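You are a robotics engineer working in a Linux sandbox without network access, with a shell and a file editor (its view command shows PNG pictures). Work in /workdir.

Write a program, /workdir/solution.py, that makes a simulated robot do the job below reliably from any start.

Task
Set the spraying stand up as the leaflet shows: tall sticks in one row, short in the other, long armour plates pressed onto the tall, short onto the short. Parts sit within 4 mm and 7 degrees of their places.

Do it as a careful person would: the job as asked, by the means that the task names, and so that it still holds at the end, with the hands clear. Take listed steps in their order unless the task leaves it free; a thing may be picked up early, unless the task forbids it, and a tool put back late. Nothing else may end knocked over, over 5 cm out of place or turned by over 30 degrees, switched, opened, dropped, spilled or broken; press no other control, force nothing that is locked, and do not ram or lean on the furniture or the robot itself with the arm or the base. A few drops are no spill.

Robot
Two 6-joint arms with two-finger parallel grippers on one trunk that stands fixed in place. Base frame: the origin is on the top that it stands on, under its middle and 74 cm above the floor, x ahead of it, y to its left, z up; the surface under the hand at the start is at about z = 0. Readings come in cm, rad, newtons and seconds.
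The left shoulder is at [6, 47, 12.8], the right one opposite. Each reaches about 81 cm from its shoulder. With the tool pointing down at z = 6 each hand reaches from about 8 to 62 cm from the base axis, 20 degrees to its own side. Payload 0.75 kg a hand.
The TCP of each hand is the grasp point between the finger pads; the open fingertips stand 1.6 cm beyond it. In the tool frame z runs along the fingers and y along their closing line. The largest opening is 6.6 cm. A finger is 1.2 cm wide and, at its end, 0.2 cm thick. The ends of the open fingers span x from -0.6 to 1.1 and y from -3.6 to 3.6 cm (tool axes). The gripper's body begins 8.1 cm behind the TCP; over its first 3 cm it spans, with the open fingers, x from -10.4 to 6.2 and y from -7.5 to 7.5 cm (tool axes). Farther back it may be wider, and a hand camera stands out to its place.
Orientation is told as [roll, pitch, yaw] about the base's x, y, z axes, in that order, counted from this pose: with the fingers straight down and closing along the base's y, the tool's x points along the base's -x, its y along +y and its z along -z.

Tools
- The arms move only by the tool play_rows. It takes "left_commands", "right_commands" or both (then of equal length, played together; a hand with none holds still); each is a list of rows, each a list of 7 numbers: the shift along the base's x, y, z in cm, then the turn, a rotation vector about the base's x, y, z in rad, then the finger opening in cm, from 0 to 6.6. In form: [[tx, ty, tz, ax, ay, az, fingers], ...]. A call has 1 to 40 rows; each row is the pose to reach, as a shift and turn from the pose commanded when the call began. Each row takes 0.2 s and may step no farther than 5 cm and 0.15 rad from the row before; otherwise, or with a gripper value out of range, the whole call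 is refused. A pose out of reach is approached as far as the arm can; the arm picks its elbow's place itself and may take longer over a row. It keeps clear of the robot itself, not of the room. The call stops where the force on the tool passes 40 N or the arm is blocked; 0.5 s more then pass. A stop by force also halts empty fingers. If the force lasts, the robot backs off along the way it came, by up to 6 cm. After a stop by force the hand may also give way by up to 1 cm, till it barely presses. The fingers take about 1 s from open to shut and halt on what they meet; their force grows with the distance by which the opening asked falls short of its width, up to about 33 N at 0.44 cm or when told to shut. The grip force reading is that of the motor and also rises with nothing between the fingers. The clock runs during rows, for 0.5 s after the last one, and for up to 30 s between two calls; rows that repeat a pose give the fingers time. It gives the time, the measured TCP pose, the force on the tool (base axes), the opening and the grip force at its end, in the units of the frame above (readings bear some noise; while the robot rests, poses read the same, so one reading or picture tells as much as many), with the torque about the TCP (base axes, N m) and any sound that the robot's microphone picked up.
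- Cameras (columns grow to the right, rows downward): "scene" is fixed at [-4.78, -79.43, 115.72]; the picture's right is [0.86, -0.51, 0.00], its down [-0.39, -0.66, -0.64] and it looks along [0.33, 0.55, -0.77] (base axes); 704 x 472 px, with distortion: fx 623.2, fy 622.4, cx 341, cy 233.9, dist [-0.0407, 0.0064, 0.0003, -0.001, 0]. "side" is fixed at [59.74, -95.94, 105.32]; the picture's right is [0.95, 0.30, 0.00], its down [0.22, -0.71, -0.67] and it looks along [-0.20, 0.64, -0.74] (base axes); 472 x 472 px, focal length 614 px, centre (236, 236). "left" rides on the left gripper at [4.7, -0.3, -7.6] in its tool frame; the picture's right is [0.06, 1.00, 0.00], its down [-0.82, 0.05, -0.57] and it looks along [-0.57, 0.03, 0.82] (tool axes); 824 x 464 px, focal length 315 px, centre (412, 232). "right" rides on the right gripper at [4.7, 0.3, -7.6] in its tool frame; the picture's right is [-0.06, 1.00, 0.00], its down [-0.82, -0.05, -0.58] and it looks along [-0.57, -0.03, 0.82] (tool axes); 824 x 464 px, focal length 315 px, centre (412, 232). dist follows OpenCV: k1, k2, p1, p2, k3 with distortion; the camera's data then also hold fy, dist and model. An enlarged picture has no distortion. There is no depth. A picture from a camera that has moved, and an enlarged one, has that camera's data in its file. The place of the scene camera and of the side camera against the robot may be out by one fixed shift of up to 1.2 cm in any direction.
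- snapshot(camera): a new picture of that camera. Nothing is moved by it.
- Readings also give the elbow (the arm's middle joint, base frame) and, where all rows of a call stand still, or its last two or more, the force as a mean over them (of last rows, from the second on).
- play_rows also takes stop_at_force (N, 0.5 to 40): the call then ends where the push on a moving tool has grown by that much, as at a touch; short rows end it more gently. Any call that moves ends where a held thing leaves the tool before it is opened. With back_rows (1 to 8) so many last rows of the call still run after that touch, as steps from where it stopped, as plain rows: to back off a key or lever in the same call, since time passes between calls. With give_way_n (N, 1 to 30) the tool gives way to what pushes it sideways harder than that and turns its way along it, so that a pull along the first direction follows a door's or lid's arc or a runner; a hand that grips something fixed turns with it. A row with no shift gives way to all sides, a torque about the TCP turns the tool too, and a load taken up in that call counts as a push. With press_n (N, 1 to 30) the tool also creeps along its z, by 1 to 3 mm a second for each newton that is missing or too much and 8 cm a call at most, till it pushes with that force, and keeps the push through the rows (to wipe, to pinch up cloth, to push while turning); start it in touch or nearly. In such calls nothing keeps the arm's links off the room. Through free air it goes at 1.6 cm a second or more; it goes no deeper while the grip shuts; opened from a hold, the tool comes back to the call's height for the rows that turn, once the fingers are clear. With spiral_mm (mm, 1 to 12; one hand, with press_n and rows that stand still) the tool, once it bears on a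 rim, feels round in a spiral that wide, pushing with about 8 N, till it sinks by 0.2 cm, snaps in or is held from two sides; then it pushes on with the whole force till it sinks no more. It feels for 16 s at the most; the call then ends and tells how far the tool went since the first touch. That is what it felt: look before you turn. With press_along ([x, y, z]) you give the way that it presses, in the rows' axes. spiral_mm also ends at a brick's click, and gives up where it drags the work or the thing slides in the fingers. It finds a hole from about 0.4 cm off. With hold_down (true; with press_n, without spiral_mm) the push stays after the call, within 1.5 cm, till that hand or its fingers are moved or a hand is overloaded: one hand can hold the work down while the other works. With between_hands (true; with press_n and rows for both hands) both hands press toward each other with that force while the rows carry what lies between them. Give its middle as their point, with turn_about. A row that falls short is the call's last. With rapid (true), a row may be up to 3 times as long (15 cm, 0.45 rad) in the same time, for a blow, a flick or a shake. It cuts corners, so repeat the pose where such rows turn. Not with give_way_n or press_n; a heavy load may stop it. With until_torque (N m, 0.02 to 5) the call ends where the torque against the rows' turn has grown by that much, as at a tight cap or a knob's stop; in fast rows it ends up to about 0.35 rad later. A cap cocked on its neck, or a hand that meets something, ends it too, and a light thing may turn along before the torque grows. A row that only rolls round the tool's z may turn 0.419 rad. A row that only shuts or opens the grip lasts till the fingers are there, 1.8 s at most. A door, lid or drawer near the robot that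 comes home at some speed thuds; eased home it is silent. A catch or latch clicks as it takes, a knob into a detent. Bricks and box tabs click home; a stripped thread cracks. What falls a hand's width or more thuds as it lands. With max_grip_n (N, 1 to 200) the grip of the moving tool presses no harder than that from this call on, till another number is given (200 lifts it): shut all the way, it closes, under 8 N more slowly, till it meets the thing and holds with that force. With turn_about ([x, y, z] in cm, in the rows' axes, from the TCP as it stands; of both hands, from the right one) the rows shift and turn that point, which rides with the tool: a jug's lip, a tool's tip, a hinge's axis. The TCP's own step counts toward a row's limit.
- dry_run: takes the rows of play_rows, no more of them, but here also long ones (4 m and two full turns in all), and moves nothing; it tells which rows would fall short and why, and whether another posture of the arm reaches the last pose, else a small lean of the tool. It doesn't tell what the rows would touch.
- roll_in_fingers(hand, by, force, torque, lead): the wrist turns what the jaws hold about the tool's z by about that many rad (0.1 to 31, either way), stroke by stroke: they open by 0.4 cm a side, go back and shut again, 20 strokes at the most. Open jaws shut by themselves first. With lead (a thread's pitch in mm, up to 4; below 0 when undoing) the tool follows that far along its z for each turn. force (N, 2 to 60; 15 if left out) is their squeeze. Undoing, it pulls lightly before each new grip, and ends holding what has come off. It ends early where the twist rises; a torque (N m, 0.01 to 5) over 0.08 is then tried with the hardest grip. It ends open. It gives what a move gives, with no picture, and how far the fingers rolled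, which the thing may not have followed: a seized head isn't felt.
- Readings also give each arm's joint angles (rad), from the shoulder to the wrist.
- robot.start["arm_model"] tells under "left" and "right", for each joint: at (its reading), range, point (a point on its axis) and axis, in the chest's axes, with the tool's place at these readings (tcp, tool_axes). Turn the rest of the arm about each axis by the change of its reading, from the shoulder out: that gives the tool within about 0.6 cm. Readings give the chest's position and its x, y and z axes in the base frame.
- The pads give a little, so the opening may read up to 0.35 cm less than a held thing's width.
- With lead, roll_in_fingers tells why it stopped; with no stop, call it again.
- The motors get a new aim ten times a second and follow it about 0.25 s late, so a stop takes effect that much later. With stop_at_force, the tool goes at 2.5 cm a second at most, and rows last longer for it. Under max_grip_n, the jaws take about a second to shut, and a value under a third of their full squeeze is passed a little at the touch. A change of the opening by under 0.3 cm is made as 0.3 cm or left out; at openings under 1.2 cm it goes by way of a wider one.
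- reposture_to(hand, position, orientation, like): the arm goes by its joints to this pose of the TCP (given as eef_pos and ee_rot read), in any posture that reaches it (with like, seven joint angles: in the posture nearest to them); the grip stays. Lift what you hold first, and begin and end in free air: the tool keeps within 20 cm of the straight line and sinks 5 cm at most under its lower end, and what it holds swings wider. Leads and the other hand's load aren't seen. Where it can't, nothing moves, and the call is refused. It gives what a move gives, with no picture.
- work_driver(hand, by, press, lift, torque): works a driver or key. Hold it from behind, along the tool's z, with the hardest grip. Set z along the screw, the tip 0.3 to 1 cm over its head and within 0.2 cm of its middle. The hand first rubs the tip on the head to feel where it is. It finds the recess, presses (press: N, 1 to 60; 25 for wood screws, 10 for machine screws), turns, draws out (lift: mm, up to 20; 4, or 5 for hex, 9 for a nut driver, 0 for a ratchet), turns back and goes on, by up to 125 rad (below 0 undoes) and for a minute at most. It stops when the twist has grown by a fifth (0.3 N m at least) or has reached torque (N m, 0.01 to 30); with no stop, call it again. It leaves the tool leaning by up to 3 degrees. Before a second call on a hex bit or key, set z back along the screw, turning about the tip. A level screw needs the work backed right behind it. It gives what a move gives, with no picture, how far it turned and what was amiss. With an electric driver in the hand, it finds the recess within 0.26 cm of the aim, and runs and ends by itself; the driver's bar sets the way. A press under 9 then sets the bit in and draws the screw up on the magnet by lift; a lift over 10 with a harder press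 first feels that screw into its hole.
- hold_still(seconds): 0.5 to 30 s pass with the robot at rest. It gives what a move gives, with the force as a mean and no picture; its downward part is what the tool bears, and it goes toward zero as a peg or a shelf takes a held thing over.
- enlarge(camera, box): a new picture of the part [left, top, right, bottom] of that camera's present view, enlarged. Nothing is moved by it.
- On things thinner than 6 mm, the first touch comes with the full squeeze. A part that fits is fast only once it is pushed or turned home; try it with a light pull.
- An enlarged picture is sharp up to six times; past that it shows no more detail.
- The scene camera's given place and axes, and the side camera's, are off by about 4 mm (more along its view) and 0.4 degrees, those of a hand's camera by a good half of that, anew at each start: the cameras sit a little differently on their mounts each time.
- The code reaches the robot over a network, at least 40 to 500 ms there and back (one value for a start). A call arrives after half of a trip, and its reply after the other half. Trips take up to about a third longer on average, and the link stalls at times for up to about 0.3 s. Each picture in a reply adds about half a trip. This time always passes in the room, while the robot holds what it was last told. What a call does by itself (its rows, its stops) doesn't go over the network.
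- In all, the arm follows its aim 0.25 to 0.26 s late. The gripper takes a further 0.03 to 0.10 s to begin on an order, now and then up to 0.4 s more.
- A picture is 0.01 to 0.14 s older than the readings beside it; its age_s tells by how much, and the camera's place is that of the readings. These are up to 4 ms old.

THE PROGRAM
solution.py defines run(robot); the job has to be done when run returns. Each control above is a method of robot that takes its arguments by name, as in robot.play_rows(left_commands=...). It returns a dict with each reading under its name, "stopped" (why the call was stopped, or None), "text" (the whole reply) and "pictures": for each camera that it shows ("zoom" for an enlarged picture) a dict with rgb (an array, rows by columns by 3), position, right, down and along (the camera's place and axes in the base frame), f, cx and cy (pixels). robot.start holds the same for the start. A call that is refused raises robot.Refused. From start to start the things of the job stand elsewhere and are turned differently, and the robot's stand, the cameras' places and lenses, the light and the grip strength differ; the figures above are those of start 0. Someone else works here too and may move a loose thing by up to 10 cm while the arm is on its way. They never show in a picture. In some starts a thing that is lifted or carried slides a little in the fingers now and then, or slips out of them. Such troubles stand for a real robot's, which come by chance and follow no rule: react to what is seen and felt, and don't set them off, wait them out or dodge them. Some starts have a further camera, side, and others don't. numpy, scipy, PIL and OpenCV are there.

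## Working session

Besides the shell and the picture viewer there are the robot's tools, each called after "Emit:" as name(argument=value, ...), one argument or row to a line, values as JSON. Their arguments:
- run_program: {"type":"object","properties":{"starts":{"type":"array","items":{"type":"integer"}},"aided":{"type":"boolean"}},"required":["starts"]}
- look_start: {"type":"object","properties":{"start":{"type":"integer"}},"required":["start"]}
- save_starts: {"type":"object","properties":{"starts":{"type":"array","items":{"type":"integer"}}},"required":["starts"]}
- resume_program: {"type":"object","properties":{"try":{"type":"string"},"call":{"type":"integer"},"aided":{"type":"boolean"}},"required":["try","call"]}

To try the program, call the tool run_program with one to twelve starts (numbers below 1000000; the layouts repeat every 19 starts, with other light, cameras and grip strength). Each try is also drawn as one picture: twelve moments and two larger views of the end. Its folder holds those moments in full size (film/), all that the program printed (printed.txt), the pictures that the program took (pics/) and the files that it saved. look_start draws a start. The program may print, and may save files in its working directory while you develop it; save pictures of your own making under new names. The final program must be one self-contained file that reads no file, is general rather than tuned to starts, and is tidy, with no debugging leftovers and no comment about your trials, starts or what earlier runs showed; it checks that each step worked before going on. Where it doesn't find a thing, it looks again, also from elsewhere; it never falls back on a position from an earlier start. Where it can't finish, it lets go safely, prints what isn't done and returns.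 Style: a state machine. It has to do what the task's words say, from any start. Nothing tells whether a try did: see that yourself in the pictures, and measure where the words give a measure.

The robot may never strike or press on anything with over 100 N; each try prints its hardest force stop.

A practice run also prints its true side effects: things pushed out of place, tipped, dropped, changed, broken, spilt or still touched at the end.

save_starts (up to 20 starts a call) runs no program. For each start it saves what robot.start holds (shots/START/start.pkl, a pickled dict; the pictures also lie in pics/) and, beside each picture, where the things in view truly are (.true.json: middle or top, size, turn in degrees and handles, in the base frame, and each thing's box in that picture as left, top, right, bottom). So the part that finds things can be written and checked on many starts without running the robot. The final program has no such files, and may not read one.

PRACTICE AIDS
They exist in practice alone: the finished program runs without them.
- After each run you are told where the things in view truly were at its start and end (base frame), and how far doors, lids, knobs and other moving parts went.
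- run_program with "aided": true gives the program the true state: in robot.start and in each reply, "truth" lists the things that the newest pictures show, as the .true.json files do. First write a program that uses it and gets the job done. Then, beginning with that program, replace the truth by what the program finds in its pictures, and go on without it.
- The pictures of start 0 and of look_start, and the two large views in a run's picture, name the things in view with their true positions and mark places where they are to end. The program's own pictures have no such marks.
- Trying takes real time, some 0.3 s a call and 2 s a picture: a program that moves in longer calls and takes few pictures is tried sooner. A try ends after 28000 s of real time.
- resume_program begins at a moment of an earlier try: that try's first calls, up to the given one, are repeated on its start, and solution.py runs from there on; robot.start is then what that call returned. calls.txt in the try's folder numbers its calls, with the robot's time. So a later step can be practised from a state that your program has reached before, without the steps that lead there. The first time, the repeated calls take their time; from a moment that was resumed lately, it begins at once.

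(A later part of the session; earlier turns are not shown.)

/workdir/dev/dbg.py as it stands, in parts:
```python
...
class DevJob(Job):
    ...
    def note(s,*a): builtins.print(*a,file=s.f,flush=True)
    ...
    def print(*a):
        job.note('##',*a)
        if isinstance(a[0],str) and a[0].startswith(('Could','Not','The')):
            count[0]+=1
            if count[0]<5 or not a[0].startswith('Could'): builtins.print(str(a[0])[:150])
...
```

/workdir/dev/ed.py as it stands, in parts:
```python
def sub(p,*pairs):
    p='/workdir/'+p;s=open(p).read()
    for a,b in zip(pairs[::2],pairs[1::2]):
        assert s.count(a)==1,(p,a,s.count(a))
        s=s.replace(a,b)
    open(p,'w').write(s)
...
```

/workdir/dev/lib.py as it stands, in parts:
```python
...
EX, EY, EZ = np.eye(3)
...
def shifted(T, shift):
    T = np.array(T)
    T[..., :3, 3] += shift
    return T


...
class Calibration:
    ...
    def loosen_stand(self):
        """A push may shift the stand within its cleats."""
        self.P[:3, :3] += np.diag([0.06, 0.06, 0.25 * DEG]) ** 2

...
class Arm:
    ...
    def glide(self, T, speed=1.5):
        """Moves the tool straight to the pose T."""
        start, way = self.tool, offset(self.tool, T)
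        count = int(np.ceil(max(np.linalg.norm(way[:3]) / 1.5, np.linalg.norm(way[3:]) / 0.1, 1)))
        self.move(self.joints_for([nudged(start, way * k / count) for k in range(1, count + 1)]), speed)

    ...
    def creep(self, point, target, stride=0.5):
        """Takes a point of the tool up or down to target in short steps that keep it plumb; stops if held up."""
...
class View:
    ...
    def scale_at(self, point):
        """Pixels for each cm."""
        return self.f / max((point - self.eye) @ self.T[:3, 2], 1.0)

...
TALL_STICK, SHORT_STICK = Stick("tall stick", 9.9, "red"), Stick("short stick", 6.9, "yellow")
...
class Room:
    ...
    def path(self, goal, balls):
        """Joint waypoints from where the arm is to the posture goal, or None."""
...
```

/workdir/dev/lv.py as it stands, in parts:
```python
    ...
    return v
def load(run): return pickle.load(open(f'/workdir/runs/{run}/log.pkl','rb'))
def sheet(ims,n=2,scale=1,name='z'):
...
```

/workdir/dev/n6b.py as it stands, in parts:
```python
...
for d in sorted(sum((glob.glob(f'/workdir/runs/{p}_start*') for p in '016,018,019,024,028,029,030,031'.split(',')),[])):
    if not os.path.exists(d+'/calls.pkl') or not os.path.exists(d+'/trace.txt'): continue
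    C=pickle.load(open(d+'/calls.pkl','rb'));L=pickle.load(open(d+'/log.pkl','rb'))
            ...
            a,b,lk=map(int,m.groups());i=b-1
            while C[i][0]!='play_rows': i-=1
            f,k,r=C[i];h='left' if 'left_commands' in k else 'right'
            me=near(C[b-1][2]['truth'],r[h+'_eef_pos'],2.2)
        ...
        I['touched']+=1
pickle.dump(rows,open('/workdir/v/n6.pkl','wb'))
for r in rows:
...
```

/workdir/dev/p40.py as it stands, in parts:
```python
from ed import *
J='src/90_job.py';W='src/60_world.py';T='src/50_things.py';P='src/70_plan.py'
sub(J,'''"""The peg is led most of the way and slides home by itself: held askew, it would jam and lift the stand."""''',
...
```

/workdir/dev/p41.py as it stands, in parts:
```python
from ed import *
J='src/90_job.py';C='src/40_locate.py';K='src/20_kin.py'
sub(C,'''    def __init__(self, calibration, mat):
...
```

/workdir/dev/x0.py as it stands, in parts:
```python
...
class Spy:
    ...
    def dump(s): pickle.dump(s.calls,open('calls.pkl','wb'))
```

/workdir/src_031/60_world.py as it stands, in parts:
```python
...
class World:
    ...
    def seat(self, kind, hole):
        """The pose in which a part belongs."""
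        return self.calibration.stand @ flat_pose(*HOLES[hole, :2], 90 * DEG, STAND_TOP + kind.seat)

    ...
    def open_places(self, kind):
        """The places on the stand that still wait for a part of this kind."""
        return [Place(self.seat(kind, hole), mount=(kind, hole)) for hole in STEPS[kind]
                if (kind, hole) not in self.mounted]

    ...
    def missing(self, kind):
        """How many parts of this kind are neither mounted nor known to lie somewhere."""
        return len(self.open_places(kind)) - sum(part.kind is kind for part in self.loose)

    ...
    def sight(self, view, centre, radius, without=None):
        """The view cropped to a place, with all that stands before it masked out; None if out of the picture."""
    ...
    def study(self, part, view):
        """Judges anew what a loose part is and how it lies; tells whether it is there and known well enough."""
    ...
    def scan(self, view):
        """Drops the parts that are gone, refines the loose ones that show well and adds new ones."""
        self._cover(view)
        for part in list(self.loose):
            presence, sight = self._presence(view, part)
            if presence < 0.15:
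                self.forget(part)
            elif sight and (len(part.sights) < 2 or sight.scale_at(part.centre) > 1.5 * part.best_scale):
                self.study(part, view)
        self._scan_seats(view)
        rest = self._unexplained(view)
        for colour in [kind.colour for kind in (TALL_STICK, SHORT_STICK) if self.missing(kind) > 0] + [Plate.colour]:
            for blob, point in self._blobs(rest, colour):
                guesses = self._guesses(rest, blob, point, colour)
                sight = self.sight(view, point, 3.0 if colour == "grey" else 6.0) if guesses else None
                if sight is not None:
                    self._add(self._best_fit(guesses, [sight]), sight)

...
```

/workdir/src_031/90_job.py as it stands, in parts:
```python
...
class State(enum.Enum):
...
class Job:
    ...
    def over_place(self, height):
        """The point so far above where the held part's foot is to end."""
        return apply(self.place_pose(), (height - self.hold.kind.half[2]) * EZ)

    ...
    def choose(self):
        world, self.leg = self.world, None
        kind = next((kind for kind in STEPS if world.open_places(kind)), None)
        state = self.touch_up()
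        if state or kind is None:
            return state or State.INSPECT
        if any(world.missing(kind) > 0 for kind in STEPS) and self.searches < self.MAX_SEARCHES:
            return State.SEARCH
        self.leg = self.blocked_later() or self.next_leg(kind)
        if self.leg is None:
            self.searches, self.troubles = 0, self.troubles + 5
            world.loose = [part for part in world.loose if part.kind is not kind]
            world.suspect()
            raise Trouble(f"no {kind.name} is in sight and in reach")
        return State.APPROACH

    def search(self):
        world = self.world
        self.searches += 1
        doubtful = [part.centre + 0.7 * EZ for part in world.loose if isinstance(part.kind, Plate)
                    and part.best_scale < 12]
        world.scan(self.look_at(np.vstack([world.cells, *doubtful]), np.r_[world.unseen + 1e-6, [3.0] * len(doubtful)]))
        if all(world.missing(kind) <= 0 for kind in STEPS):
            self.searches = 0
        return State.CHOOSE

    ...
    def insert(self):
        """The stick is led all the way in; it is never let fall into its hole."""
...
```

```bash
cd /workdir/dev; cat > r5.py <<'EOF'
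from lv import *
R=pickle.load(open('/workdir/v/n6.pkl','rb'));cache={}
rng=np.random.default_rng(0)
def series(r):
    import glob
    run=[d for d in glob.glob('/workdir/runs/*'+r['run'][-11:].lstrip('/s'))+glob.glob('/workdir/runs/'+r['run'].split('/')[-1])][0]
    if run not in cache: cache.clear();cache[run]=pickle.load(open(run+'/calls.pkl','rb'))
    C=cache[run];out=[];own=r['own'];prev=None;seat=11.2 if r['kind']=='l' else 8.2
    for i in range(r['call']-1,r['call']+12):
        f,k,x=C[i];T=x.get('truth') or []
        if i>=r['call'] and f!='play_rows': break
        pl=[t for t in T if 'plate' in t['name'] and np.linalg.norm(np.subtract(t['centre'],own['centre'])[:2])<1.2 and t['centre'][2]>7]
        me=[t for t in T if 'stick' in t['name'] and np.linalg.norm(np.subtract(t['centre'],own['centre'])[:2])<1.2]
        oth=[t for t in T if 'stick' in t['name'] and t not in me and abs(t['centre'][2]-5.75)<0.9 and t['tilt']<10]
        J=0
        for t in prev or []:
            u=[u for u in oth if np.linalg.norm(np.subtract(u['centre'],t['centre']))<0.8]
            if u: J=max(J,abs((u[0]['yaw']-t['yaw']+180)%360-180))
        prev=oth;h='left' if 'left_commands' in k else 'right'
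        if pl and me: out.append(dict(z=pl[0]['centre'][2]-seat,d=np.subtract(pl[0]['centre'],own['centre'])[:2],pt=pl[0]['tilt'],st=me[0]['tilt'],yaw=me[0]['yaw'],pyaw=pl[0]['yaw'],J=J,F=x.get(h+'_force',[0,0,0])[2],snap='snap' in str(x.get('heard'))))
    return out
S=[(r,series(r)) for r in R]
pickle.dump(S,open('/workdir/v/r5.pkl','wb'))
for r,s in S:
    if r['J']>3: print(r['run'],r['kind'],' '.join(f"{'*' if e['J']>3 else ''}{e['z']:.1f}/{e['st']}/{np.linalg.norm(e['d']):.1f}/{e['yaw']:.0f}" for e in s[:7]))
print()
for k in rng.choice(len(S),14):
    r,s=S[k]
    if r['J']<=3: print(r['run'],r['kind'],' '.join(f"{e['z']:.1f}/{e['st']}/{np.linalg.norm(e['d']):.1f}/{e['yaw']:.0f}" for e in s[:7]))
EOF
python3 r5.py
```

```text
/016_start5 l 0.9/0/0.1/-151 *0.1/2/0.4/-150 *0.1/2/0.4/-150 0.1/2/0.4/-150 0.0/3/0.6/-150 0.0/3/0.5/-150 0.0/3/0.5/-150
/016_start6 l 1.2/0/0.1/-121 0.5/0/0.1/-121 *0.1/0/0.1/-122 0.1/0/0.1/-122 0.0/0/0.2/-122 0.0/0/0.1/-122 0.0/0/0.2/-122
018_start21 l 1.5/0/0.1/-120 1.1/0/0.1/-120 0.5/0/0.1/-120 *0.2/3/0.5/-118 *0.1/2/0.5/-119 *0.1/4/0.6/-120 0.0/4/0.6/-120
018_start26 s 1.3/0/0.1/-118 1.0/0/0.1/-118 0.7/0/0.1/-118 *0.2/0/0.1/-117 *0.1/1/0.2/-114 0.1/2/0.2/-114 0.1/2/0.3/-114
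018_start29 s 1.4/0/0.1/-4 1.0/0/0.1/-4 0.7/0/0.1/-4 *0.3/3/0.2/-24 0.2/3/0.2/-24 0.1/1/0.1/-24 0.1/1/0.2/-24
018_start29 s 1.4/0/0.1/168 1.1/0/0.1/168 1.1/0/0.0/168 0.7/0/0.1/168 *0.1/1/0.1/-170 0.1/1/0.0/-170 0.1/1/0.0/-170
019_start41 l 1.3/0/0.1/73 1.1/0/0.0/73 *0.4/0/0.2/100 *0.0/3/0.4/108 0.0/2/0.4/108 0.0/3/0.4/108 0.0/2/0.4/108
019_start42 l 1.1/0/0.1/166 0.6/0/0.1/166 *0.1/1/0.1/177 *0.0/1/0.1/176 0.0/1/0.1/176 0.0/1/0.1/176 0.0/1/0.1/176
019_start44 s 1.4/0/0.1/-118 1.4/0/0.0/-118 1.0/0/0.1/-118 0.7/0/0.1/-118 *0.1/3/0.2/-127 0.0/3/0.3/-128 0.0/4/0.4/-128
024_start29 l 1.4/0/0.1/-120 0.7/0/0.0/-120 0.5/0/0.0/-120 0.4/0/0.1/-120 *0.3/2/0.3/-114 *0.4/2/0.3/-114 1.4/0/0.5/-114
028_start52 s 1.3/0/0.2/-119 0.9/0/0.2/-119 *0.5/1/0.3/-73 *0.1/3/0.4/-72 *0.5/0/0.1/-71 1.0/0/0.0/-71 1.2/0/0.1/-71
028_start56 s 1.5/0/0.1/-29 1.1/0/0.1/-29 0.7/0/0.1/-29 *0.2/1/0.2/-5 *0.1/1/0.1/-5 0.5/0/0.1/-5 0.8/0/0.1/-5
028_start59 s 1.4/0/0.1/-86 0.7/0/0.3/-86 *0.4/2/0.3/-30 *0.1/1/0.2/-30 0.3/1/0.2/-30 0.6/0/0.1/-30 0.8/0/0.1/-30
028_start59 s 1.0/0/0.1/-159 0.5/0/0.0/-159 *0.4/4/0.5/-143 1.2/2/0.3/-144 1.3/1/0.4/-144 0.8/2/0.5/-136 0.9/2/0.6/-136
029_start64 l 0.9/0/0.2/-137 0.4/0/0.1/-137 *0.1/1/0.1/-125 0.1/1/0.1/-125 0.1/1/0.0/-125 0.7/0/0.1/-125 1.3/0/0.1/-125
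029_start67 l 1.2/0/0.0/178 0.7/0/0.1/178 *0.2/1/0.1/168 *0.1/1/0.1/168 0.1/1/0.1/168 0.1/1/0.1/168 0.4/0/0.1/168
029_start67 s 1.1/0/0.1/-70 *0.6/1/0.4/-83 0.2/3/0.4/-82 0.4/1/0.3/-82 1.1/0/0.2/-82 0.5/1/0.3/-82 0.1/1/0.1/-79
029_start68 l 1.3/0/0.1/179 0.5/0/0.1/179 *0.1/0/0.1/-177 0.3/0/0.2/-178 0.5/0/0.1/-178 0.9/0/0.2/-178 1.0/0/0.2/-178
029_start72 l 1.5/0/0.0/58 1.4/0/0.0/58 0.8/0/0.1/58 *0.2/0/0.1/58 *0.1/1/0.1/65 0.6/0/0.0/65 1.2/0/0.1/65
029_start73 l 1.5/0/0.1/-107 1.5/0/0.1/-107 0.6/0/0.1/-107 0.4/0/0.1/-107 *0.1/0/0.0/-106 *0.1/0/0.1/-106 0.1/1/0.1/-106
030_start77 l 1.2/0/0.1/179 0.7/0/0.1/179 0.4/0/0.1/179 *0.1/2/0.2/150 0.1/2/0.2/150 0.1/2/0.2/150 0.3/1/0.2/150
030_start77 s 0.6/0/0.0/-58 *0.5/1/0.1/-65 *0.2/1/0.1/-53 0.1/0/0.2/-53 0.7/0/0.1/-53 1.6/0/0.4/-53 1.0/0/0.2/-53
030_start79 l 1.5/0/0.1/-90 1.1/0/0.2/-90 0.5/0/0.1/-90 *0.1/1/0.0/-91 0.6/0/0.1/-91 1.1/0/0.2/-91 0.2/2/0.2/-91
030_start80 l 1.2/0/0.1/-149 0.9/0/0.1/-149 0.5/0/0.1/-149 *0.2/0/0.1/-110 *0.1/0/0.1/-115 0.1/0/0.1/-115 0.1/0/0.1/-115
030_start80 l 1.2/0/0.0/-168 1.0/0/0.0/-168 0.3/0/0.0/-168 0.5/0/0.0/-168 *0.1/1/0.0/-170 0.5/0/0.0/-170 0.5/0/0.1/-170
030_start82 l 1.2/0/0.1/-120 0.5/0/0.0/-120 *0.1/1/0.2/-90 *0.1/0/0.1/-91 0.2/1/0.2/-91 0.6/0/0.1/-91 0.8/0/0.1/-91
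030_start84 s 1.4/0/0.1/-97 0.9/0/0.1/-97 0.7/0/0.1/-97 0.4/0/0.1/-97 *0.1/1/0.1/-97 *0.4/0/0.1/-98 0.6/0/0.0/-98
030_start84 s 0.8/0/0.1/-174 *0.3/3/0.3/-177 0.8/2/0.4/-177 1.5/2/0.5/-177 2.0/2/0.5/-177 2.7/2/0.5/-177 3.2/2/0.4/-177
030_start86 s 1.0/0/0.0/-118 0.6/0/0.0/-118 *0.2/0/0.0/-116 *0.1/1/0.1/-116 0.1/1/0.1/-116 0.1/1/0.0/-116 0.7/0/0.0/-116
030_start87 l 1.3/0/0.1/-151 0.7/0/0.1/-151 0.6/0/0.1/-151 *0.1/0/0.1/-129 0.1/1/0.1/-129 0.1/1/0.1/-129 0.3/1/0.3/-129
031_start91 s 1.1/0/0.0/-104 0.6/0/0.0/-104 *0.2/1/0.1/-84 0.1/1/0.1/-84 0.1/1/0.1/-84 0.4/0/0.1/-84 0.6/0/0.0/-84
031_start92 l 1.3/0/0.1/-118 0.9/0/0.1/-118 0.5/0/0.1/-118 0.3/0/0.0/-118 *0.1/1/0.2/-115 *0.1/1/0.1/-115 0.0/0/0.0/-115
031_start93 l 1.2/0/0.0/-154 0.8/0/0.0/-154 0.4/0/0.0/-154 *0.1/1/0.1/-159 0.6/0/0.1/-159 0.9/0/0.2/-159 1.2/0/0.3/-159
031_start94 l 1.1/0/0.0/-74 0.9/0/0.1/-74 0.6/0/0.1/-74 *0.6/4/0.7/-82 *0.4/3/0.5/-79 0.9/2/0.5/-78 1.8/2/0.9/-78
031_start95 l 1.2/0/0.2/-166 0.8/0/0.2/-166 0.5/0/0.2/-166 *0.1/1/0.1/-179 *0.3/1/0.2/-177 0.4/0/0.0/-177 0.5/0/0.1/-177
031_start96 l 1.4/0/0.0/-107 1.2/0/0.1/-107 0.7/0/0.0/-107 *0.1/0/0.0/-80 0.2/1/0.2/-80 1.1/0/0.1/-80 0.2/1/0.1/-79
031_start99 l 1.3/0/0.1/-179 0.6/0/0.2/-179 0.5/0/0.1/-179 0.3/0/0.1/-179 *0.2/1/0.1/-145 0.6/0/0.0/-145 1.0/0/0.0/-145

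031_start88 s 1.4/0/0.1/-119 0.4/2/0.1/-119 0.1/1/0.1/-118 0.2/3/0.3/-118 0.7/0/0.0/-118 1.2/0/0.1/-118 0.8/0/0.0/-118
029_start69 s 1.5/0/0.2/-116 1.0/0/0.1/-116 0.6/1/0.3/-116 0.1/2/0.3/-112 0.3/1/0.2/-112 0.7/0/0.1/-112 0.9/0/0.2/-112
028_start59 l 1.0/0/0.1/-165 0.2/1/0.2/-164 0.2/1/0.2/-164 0.2/1/0.2/-164 0.9/0/0.2/-164 1.6/0/0.3/-164 1.2/0/0.2/-164
019_start44 l 1.3/0/0.1/-119 0.9/0/0.1/-119 0.5/0/0.1/-119 0.0/1/0.1/-115 0.0/1/0.1/-115 0.0/0/0.0/-115 0.0/0/0.0/-115
019_start46 l 1.6/0/0.1/-108 1.4/0/0.1/-108 1.4/0/0.1/-108 1.4/0/0.1/-108
/016_start3 s 1.2/0/0.1/-110 0.7/0/0.1/-110 0.1/1/0.1/-110 0.1/1/0.1/-110 0.1/1/0.1/-110 0.0/1/0.1/-110 0.0/0/0.1/-110
018_start21 l 1.2/0/0.1/-127 0.9/0/0.1/-127 0.3/1/0.1/-127 0.1/1/0.1/-127 0.1/0/0.1/-127 0.1/0/0.1/-127 0.1/1/0.2/-127
/016_start2 l 1.1/0/0.1/-106 0.3/0/0.1/-106 0.2/3/0.4/-105 0.1/2/0.2/-105 0.1/1/0.2/-105 0.1/0/0.1/-105 0.1/0/0.1/-106
030_start86 l 1.4/0/0.1/-90 0.8/0/0.2/-90 0.3/1/0.2/-93 0.1/2/0.4/-93 0.7/0/0.2/-93 1.4/0/0.1/-93 0.8/0/0.2/-93
029_start71 l 1.4/0/0.2/-120 0.8/0/0.2/-120 0.3/1/0.3/-124 0.1/1/0.2/-123 0.1/1/0.2/-123 0.5/0/0.1/-123 0.9/0/0.0/-123
031_start92 s 1.3/0/0.1/-45 0.5/0/0.1/-45 0.1/1/0.1/-44 0.5/1/0.2/-44 0.8/0/0.0/-44 1.2/0/0.1/-44 0.8/0/0.0/-44
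028_start58 s 1.0/0/0.1/-7 0.1/2/0.4/-8 0.4/2/0.4/-7 0.6/0/0.1/-8 1.0/0/0.0/-8 0.5/0/0.0/-8 0.3/0/0.1/-7
029_start67 l 1.2/0/0.0/-90 0.7/0/0.0/-90 0.1/1/0.1/-83 0.6/0/0.1/-83 1.2/0/0.3/-83 0.7/0/0.1/-83 0.3/1/0.1/-82
```

```bash
cd /workdir/dev; cat > r6.py <<'EOF'
import pickle,numpy as np,collections
S=pickle.load(open('/workdir/v/r5.pkl','rb'))
A=collections.defaultdict(list);B=collections.defaultdict(list);second=[];steps=collections.defaultdict(list)
dy=lambda a,b:abs((a-b+180)%360-180)
for r,s in S:
    if r['touched'] or len(s)<3: continue
    k=next((i for i in range(1,len(s)) if s[i]['st']>0 or dy(s[i]['yaw'],s[0]['yaw'])>0 or s[i]['z']<0.15),None)
    if k is None: continue
    A[round(min(s[k]['z'],0.6),1)].append((r['J']>3,dy(s[k]['yaw'],s[k-1]['yaw'])))
    steps[round(min(s[k-1]['z']-s[k]['z'],0.8)/0.2)].append((r['J']>3,dy(s[k]['yaw'],s[k-1]['yaw'])))
    b=next((i for i in range(k,len(s)) if s[i]['z']<0.25),None)
    if b and b>k: B[s[k]['st']].append((max(e['J'] for e in s[k:b])>3,s[b]['J']>3,dy(s[b]['yaw'],s[b-1]['yaw'])))
    if b:
        u=next((i for i in range(b,len(s)) if s[i]['z']>0.65 and s[i]['st']==0),None)
        v=u and next((i for i in range(u,len(s)) if s[i]['z']<0.25),None)
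        if v: second.append(dy(s[v]['yaw'],s[u]['yaw']))
for n,D in (('z at first contact',A),('step',steps)):
    print(n)
    for z in sorted(D): a=np.array(D[z]);print(z,len(a),'jolts',a[:,0].sum(),'dyaw pct',np.percentile(a[:,1],[25,50,75,90]))
for z in sorted(B): a=np.array(B[z]);print('early contact tilt',z,len(a),'jolt early',a[:,0].sum(),'at bottom',a[:,1].sum(),np.percentile(a[:,2],[50,75,90,100]))
print('second',len(second),np.percentile(second,[50,75,90,97,100]))
EOF
python3 r6.py
```

```text
z at first contact
0.0 4 jolts 0.0 dyaw pct [0.   1.5  3.25 3.7 ]
0.1 263 jolts 19.0 dyaw pct [0.  1.  2.  5.8]
0.2 104 jolts 8.0 dyaw pct [1. 1. 3. 8.]
0.3 60 jolts 3.0 dyaw pct [0.   1.   2.25 4.2 ]
0.4 38 jolts 3.0 dyaw pct [0. 0. 0. 0.]
0.5 24 jolts 2.0 dyaw pct [0. 0. 0. 1.]
0.6 15 jolts 2.0 dyaw pct [ 0.   0.   5.5 11. ]
step
-5 1 jolts 0.0 dyaw pct [4. 4. 4. 4.]
0 38 jolts 5.0 dyaw pct [0.  0.  1.  6.3]
1 96 jolts 9.0 dyaw pct [0.   1.   2.25 6.5 ]
2 180 jolts 18.0 dyaw pct [0.   1.   2.25 7.1 ]
3 117 jolts 3.0 dyaw pct [0. 1. 2. 4.]
4 76 jolts 2.0 dyaw pct [0.  0.  1.  3.5]
early contact tilt 0 6 jolt early 1.0 at bottom 1.0 [0.   5.25 7.5  8.  ]
early contact tilt 1 92 jolt early 3.0 at bottom 2.0 [ 1.  2.  4. 12.]
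early contact tilt 2 24 jolt early 1.0 at bottom 1.0 [0.  1.  4.8 6. ]
early contact tilt 3 7 jolt early 1.0 at bottom 0.0 [0.  0.5 1.4 2. ]
early contact tilt 4 3 jolt early 1.0 at bottom 0.0 [1. 1. 1. 1.]
second 303 [ 1.  1.  3.  5. 15.]
```

```bash
cd /workdir/dev; cat > r7.py <<'EOF'
import pickle,numpy as np,collections
S=pickle.load(open('/workdir/v/r5.pkl','rb'))
def tab(name,f,SS):
    D=collections.defaultdict(lambda:[0,0])
    for r,s in SS:
        k=f(r,s);D[k][0]+=r['J']>3;D[k][1]+=1
    print(name,' '.join(f'{k}:{a}/{b}' for k,(a,b) in sorted(D.items())))
SS=[(r,s) for r,s in S if not r['touched'] and len(s)>2]
cnt=collections.Counter()
for r,s in SS: r['n']=cnt[r['run'],r['kind']];cnt[r['run'],r['kind']]+=1
tab('order',lambda r,s:(r['kind'],r['n']),SS)
tab('ptilt',lambda r,s:s[0]['pt'],SS)
tab('z before',lambda r,s:round(min([e['z'] for e in s[:next((i for i in range(1,len(s)) if s[i]['st']>0 or s[i]['z']<0.25 or s[i]['J']>3),1)]]),1),SS)
for m in (22.5,30,36,45,60,90,180):
    tab(f'yaw%{m}',lambda r,s:int((s[0]['yaw']%m)/m*6),SS)
for m in (30,45,60,90):
    tab(f'rel%{m}',lambda r,s:int(((s[0]['yaw']-s[0]['pyaw'])%m)/m*6),SS)
runs=collections.Counter(r['run'] for r,s in SS if r['J']>3);print(collections.Counter(runs.values()),len(set(r['run'] for r,s in SS)))
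EOF
python3 r7.py
```

```text
order ('l', 0):7/80 ('l', 1):10/80 ('l', 2):4/75 ('l', 3):2/67 ('s', 0):5/56 ('s', 1):5/53 ('s', 2):3/51 ('s', 3):1/46
ptilt 0:7/85 1:16/279 2:11/115 3:1/18 4:2/5 5:0/2 6:0/1 7:0/3
z before 0.2:0/1 0.3:3/41 0.4:6/56 0.5:8/84 0.6:6/62 0.7:8/75 0.8:2/49 0.9:2/46 1.0:0/22 1.1:2/24 1.2:0/20 1.3:0/16 1.4:0/8 1.5:0/3 1.9:0/1
yaw%22.5 0:3/96 1:7/58 2:5/124 3:4/33 4:12/155 5:6/42
yaw%30 0:14/174 1:1/28 2:6/61 3:4/174 4:3/28 5:9/43
yaw%36 0:6/134 1:4/57 2:3/73 3:6/58 4:12/121 5:6/65
yaw%45 0:4/94 1:4/34 2:12/163 3:6/60 4:5/123 5:6/34
yaw%60 0:11/130 1:6/172 2:5/34 3:4/72 4:4/63 5:7/37
yaw%90 0:6/63 1:6/69 2:3/46 3:2/65 4:12/154 5:8/111
yaw%180 0:8/79 1:4/84 2:13/230 3:4/53 4:1/27 5:7/35
rel%30 0:14/169 1:1/26 2:6/64 3:4/171 4:3/29 5:9/49
rel%45 0:4/92 1:4/42 2:12/158 3:6/60 4:5/121 5:6/35
rel%60 0:4/68 1:4/63 2:7/40 3:11/127 4:6/172 5:5/38
rel%90 0:6/64 1:6/69 2:3/46 3:2/70 4:12/149 5:8/110
Counter({1: 25, 2: 6}) 80
```

```bash
cd /workdir/dev; python3 - <<'EOF'
import pickle,numpy as np,collections
S=pickle.load(open('/workdir/v/r5.pkl','rb'))
D=collections.defaultdict(lambda:[0,0])
for r,s in S:
    if not r['touched'] and len(s)>2: k=int(s[0]['yaw']%30);D[k][0]+=r['J']>3;D[k][1]+=1
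print(' '.join(f'{k}:{a}/{b}' for k,(a,b) in sorted(D.items())))
EOF
python3 - <<'EOF'
import sys; sys.path.insert(0,'/workdir/dev')
from ed import *
sub('src/60_world.py','''            elif sight and (len(part.sights) < 2 or sight.scale_at(part.centre) > 1.5 * part.best_scale):
                self.study(part, view)
''','''            elif sight:
                closer = sight.scale_at(part.centre) > (0.8 if isinstance(part.kind, Plate) else 1.5) * part.best_scale
                if closer or len(part.sights) < 2:
                    self.study(part, view)
''')
sub('src/90_job.py','''            world.loose = [part for part in world.loose if part.kind is not kind]
''','''            world.loose = [part for part in world.loose if part.kind.colour != kind.colour]
''','''        doubtful = [part.centre + 0.7 * EZ for part in world.loose if isinstance(part.kind, Plate)
                    and part.best_scale < 12]
''','''        doubtful = [part.centre + 0.7 * EZ for part in world.loose if isinstance(part.kind, Plate)
                    and part.best_scale < (17 if world.missing(part.kind) < 0 else 12)]
''')
EOF
cat > xj7.py <<'EOF'


Job.MAX_TROUBLES=20
class DevJob(DevJob):
    touches=0
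    def press(s):
        hold,arm=s.hold,s.arm;snaps=arm.snaps
        s.world.calibration.loosen_stand()
        v=0 if s.touches<4 else int(s.random.integers(3))
        s.touches+=1
        s.note('VAR',v,s.place.mount[1],len(s.robot.calls))
        if v==0: arm.creep(hold.foot,s.over_place(0.05))
        elif v==1: arm.creep(hold.foot,s.over_place(0.05),stride=1.6)
        else: arm.creep(hold.foot,s.over_place(0.05),stride=0.25)
        arm.run([arm.command]*3)
        if arm.snaps>snaps:
            hold.part.home=True;return State.RELEASE
        arm.creep(hold.foot,s.over_place(1.4),stride=0.7)
        arm.glide(shifted(arm.tool,1.8*EZ),speed=1.0)
        if s.touches>=44: return State.FINISH
        T=s.robot.last['truth']
        for m in [m for m in s.world.mounted if m[0] is TALL_STICK]:
            c=s.world.seat(*m)[:3,3]
            if not any('stick' in t['name'] and np.linalg.norm(t['centre']-c)<2.5 for t in T): s.gone=getattr(s,'gone',set())|{m[1]}
        P=[p for p in s.world.open_places(hold.kind) if p.mount[1] not in getattr(s,'gone',())]
        if len(P)<2: return State.FINISH
        h=s.place.mount[1];s.place=min(P,key=lambda p:(p.mount[1]-h-1)%4);hold.attempts=0
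        return State.CARRY
    def finish(s): return State.FINISH
    def lay_aside(s): return State.FINISH if s.touches>=44 else super().lay_aside()
EOF
./build.sh dev/dbg.py dev/xj7.py
```

```text
0:4/67 1:4/61 2:5/31 3:0/9 4:1/6 5:0/6 6:1/7 7:0/4 8:0/7 9:0/4 10:0/4 11:0/4 12:1/10 13:4/15 14:1/28 15:0/95 16:3/54 17:0/13 18:1/4 19:0/8 20:1/5 21:1/6 22:0/4 23:1/9 24:0/4 25:0/3 26:2/6 27:0/1 28:2/5 29:5/28
```

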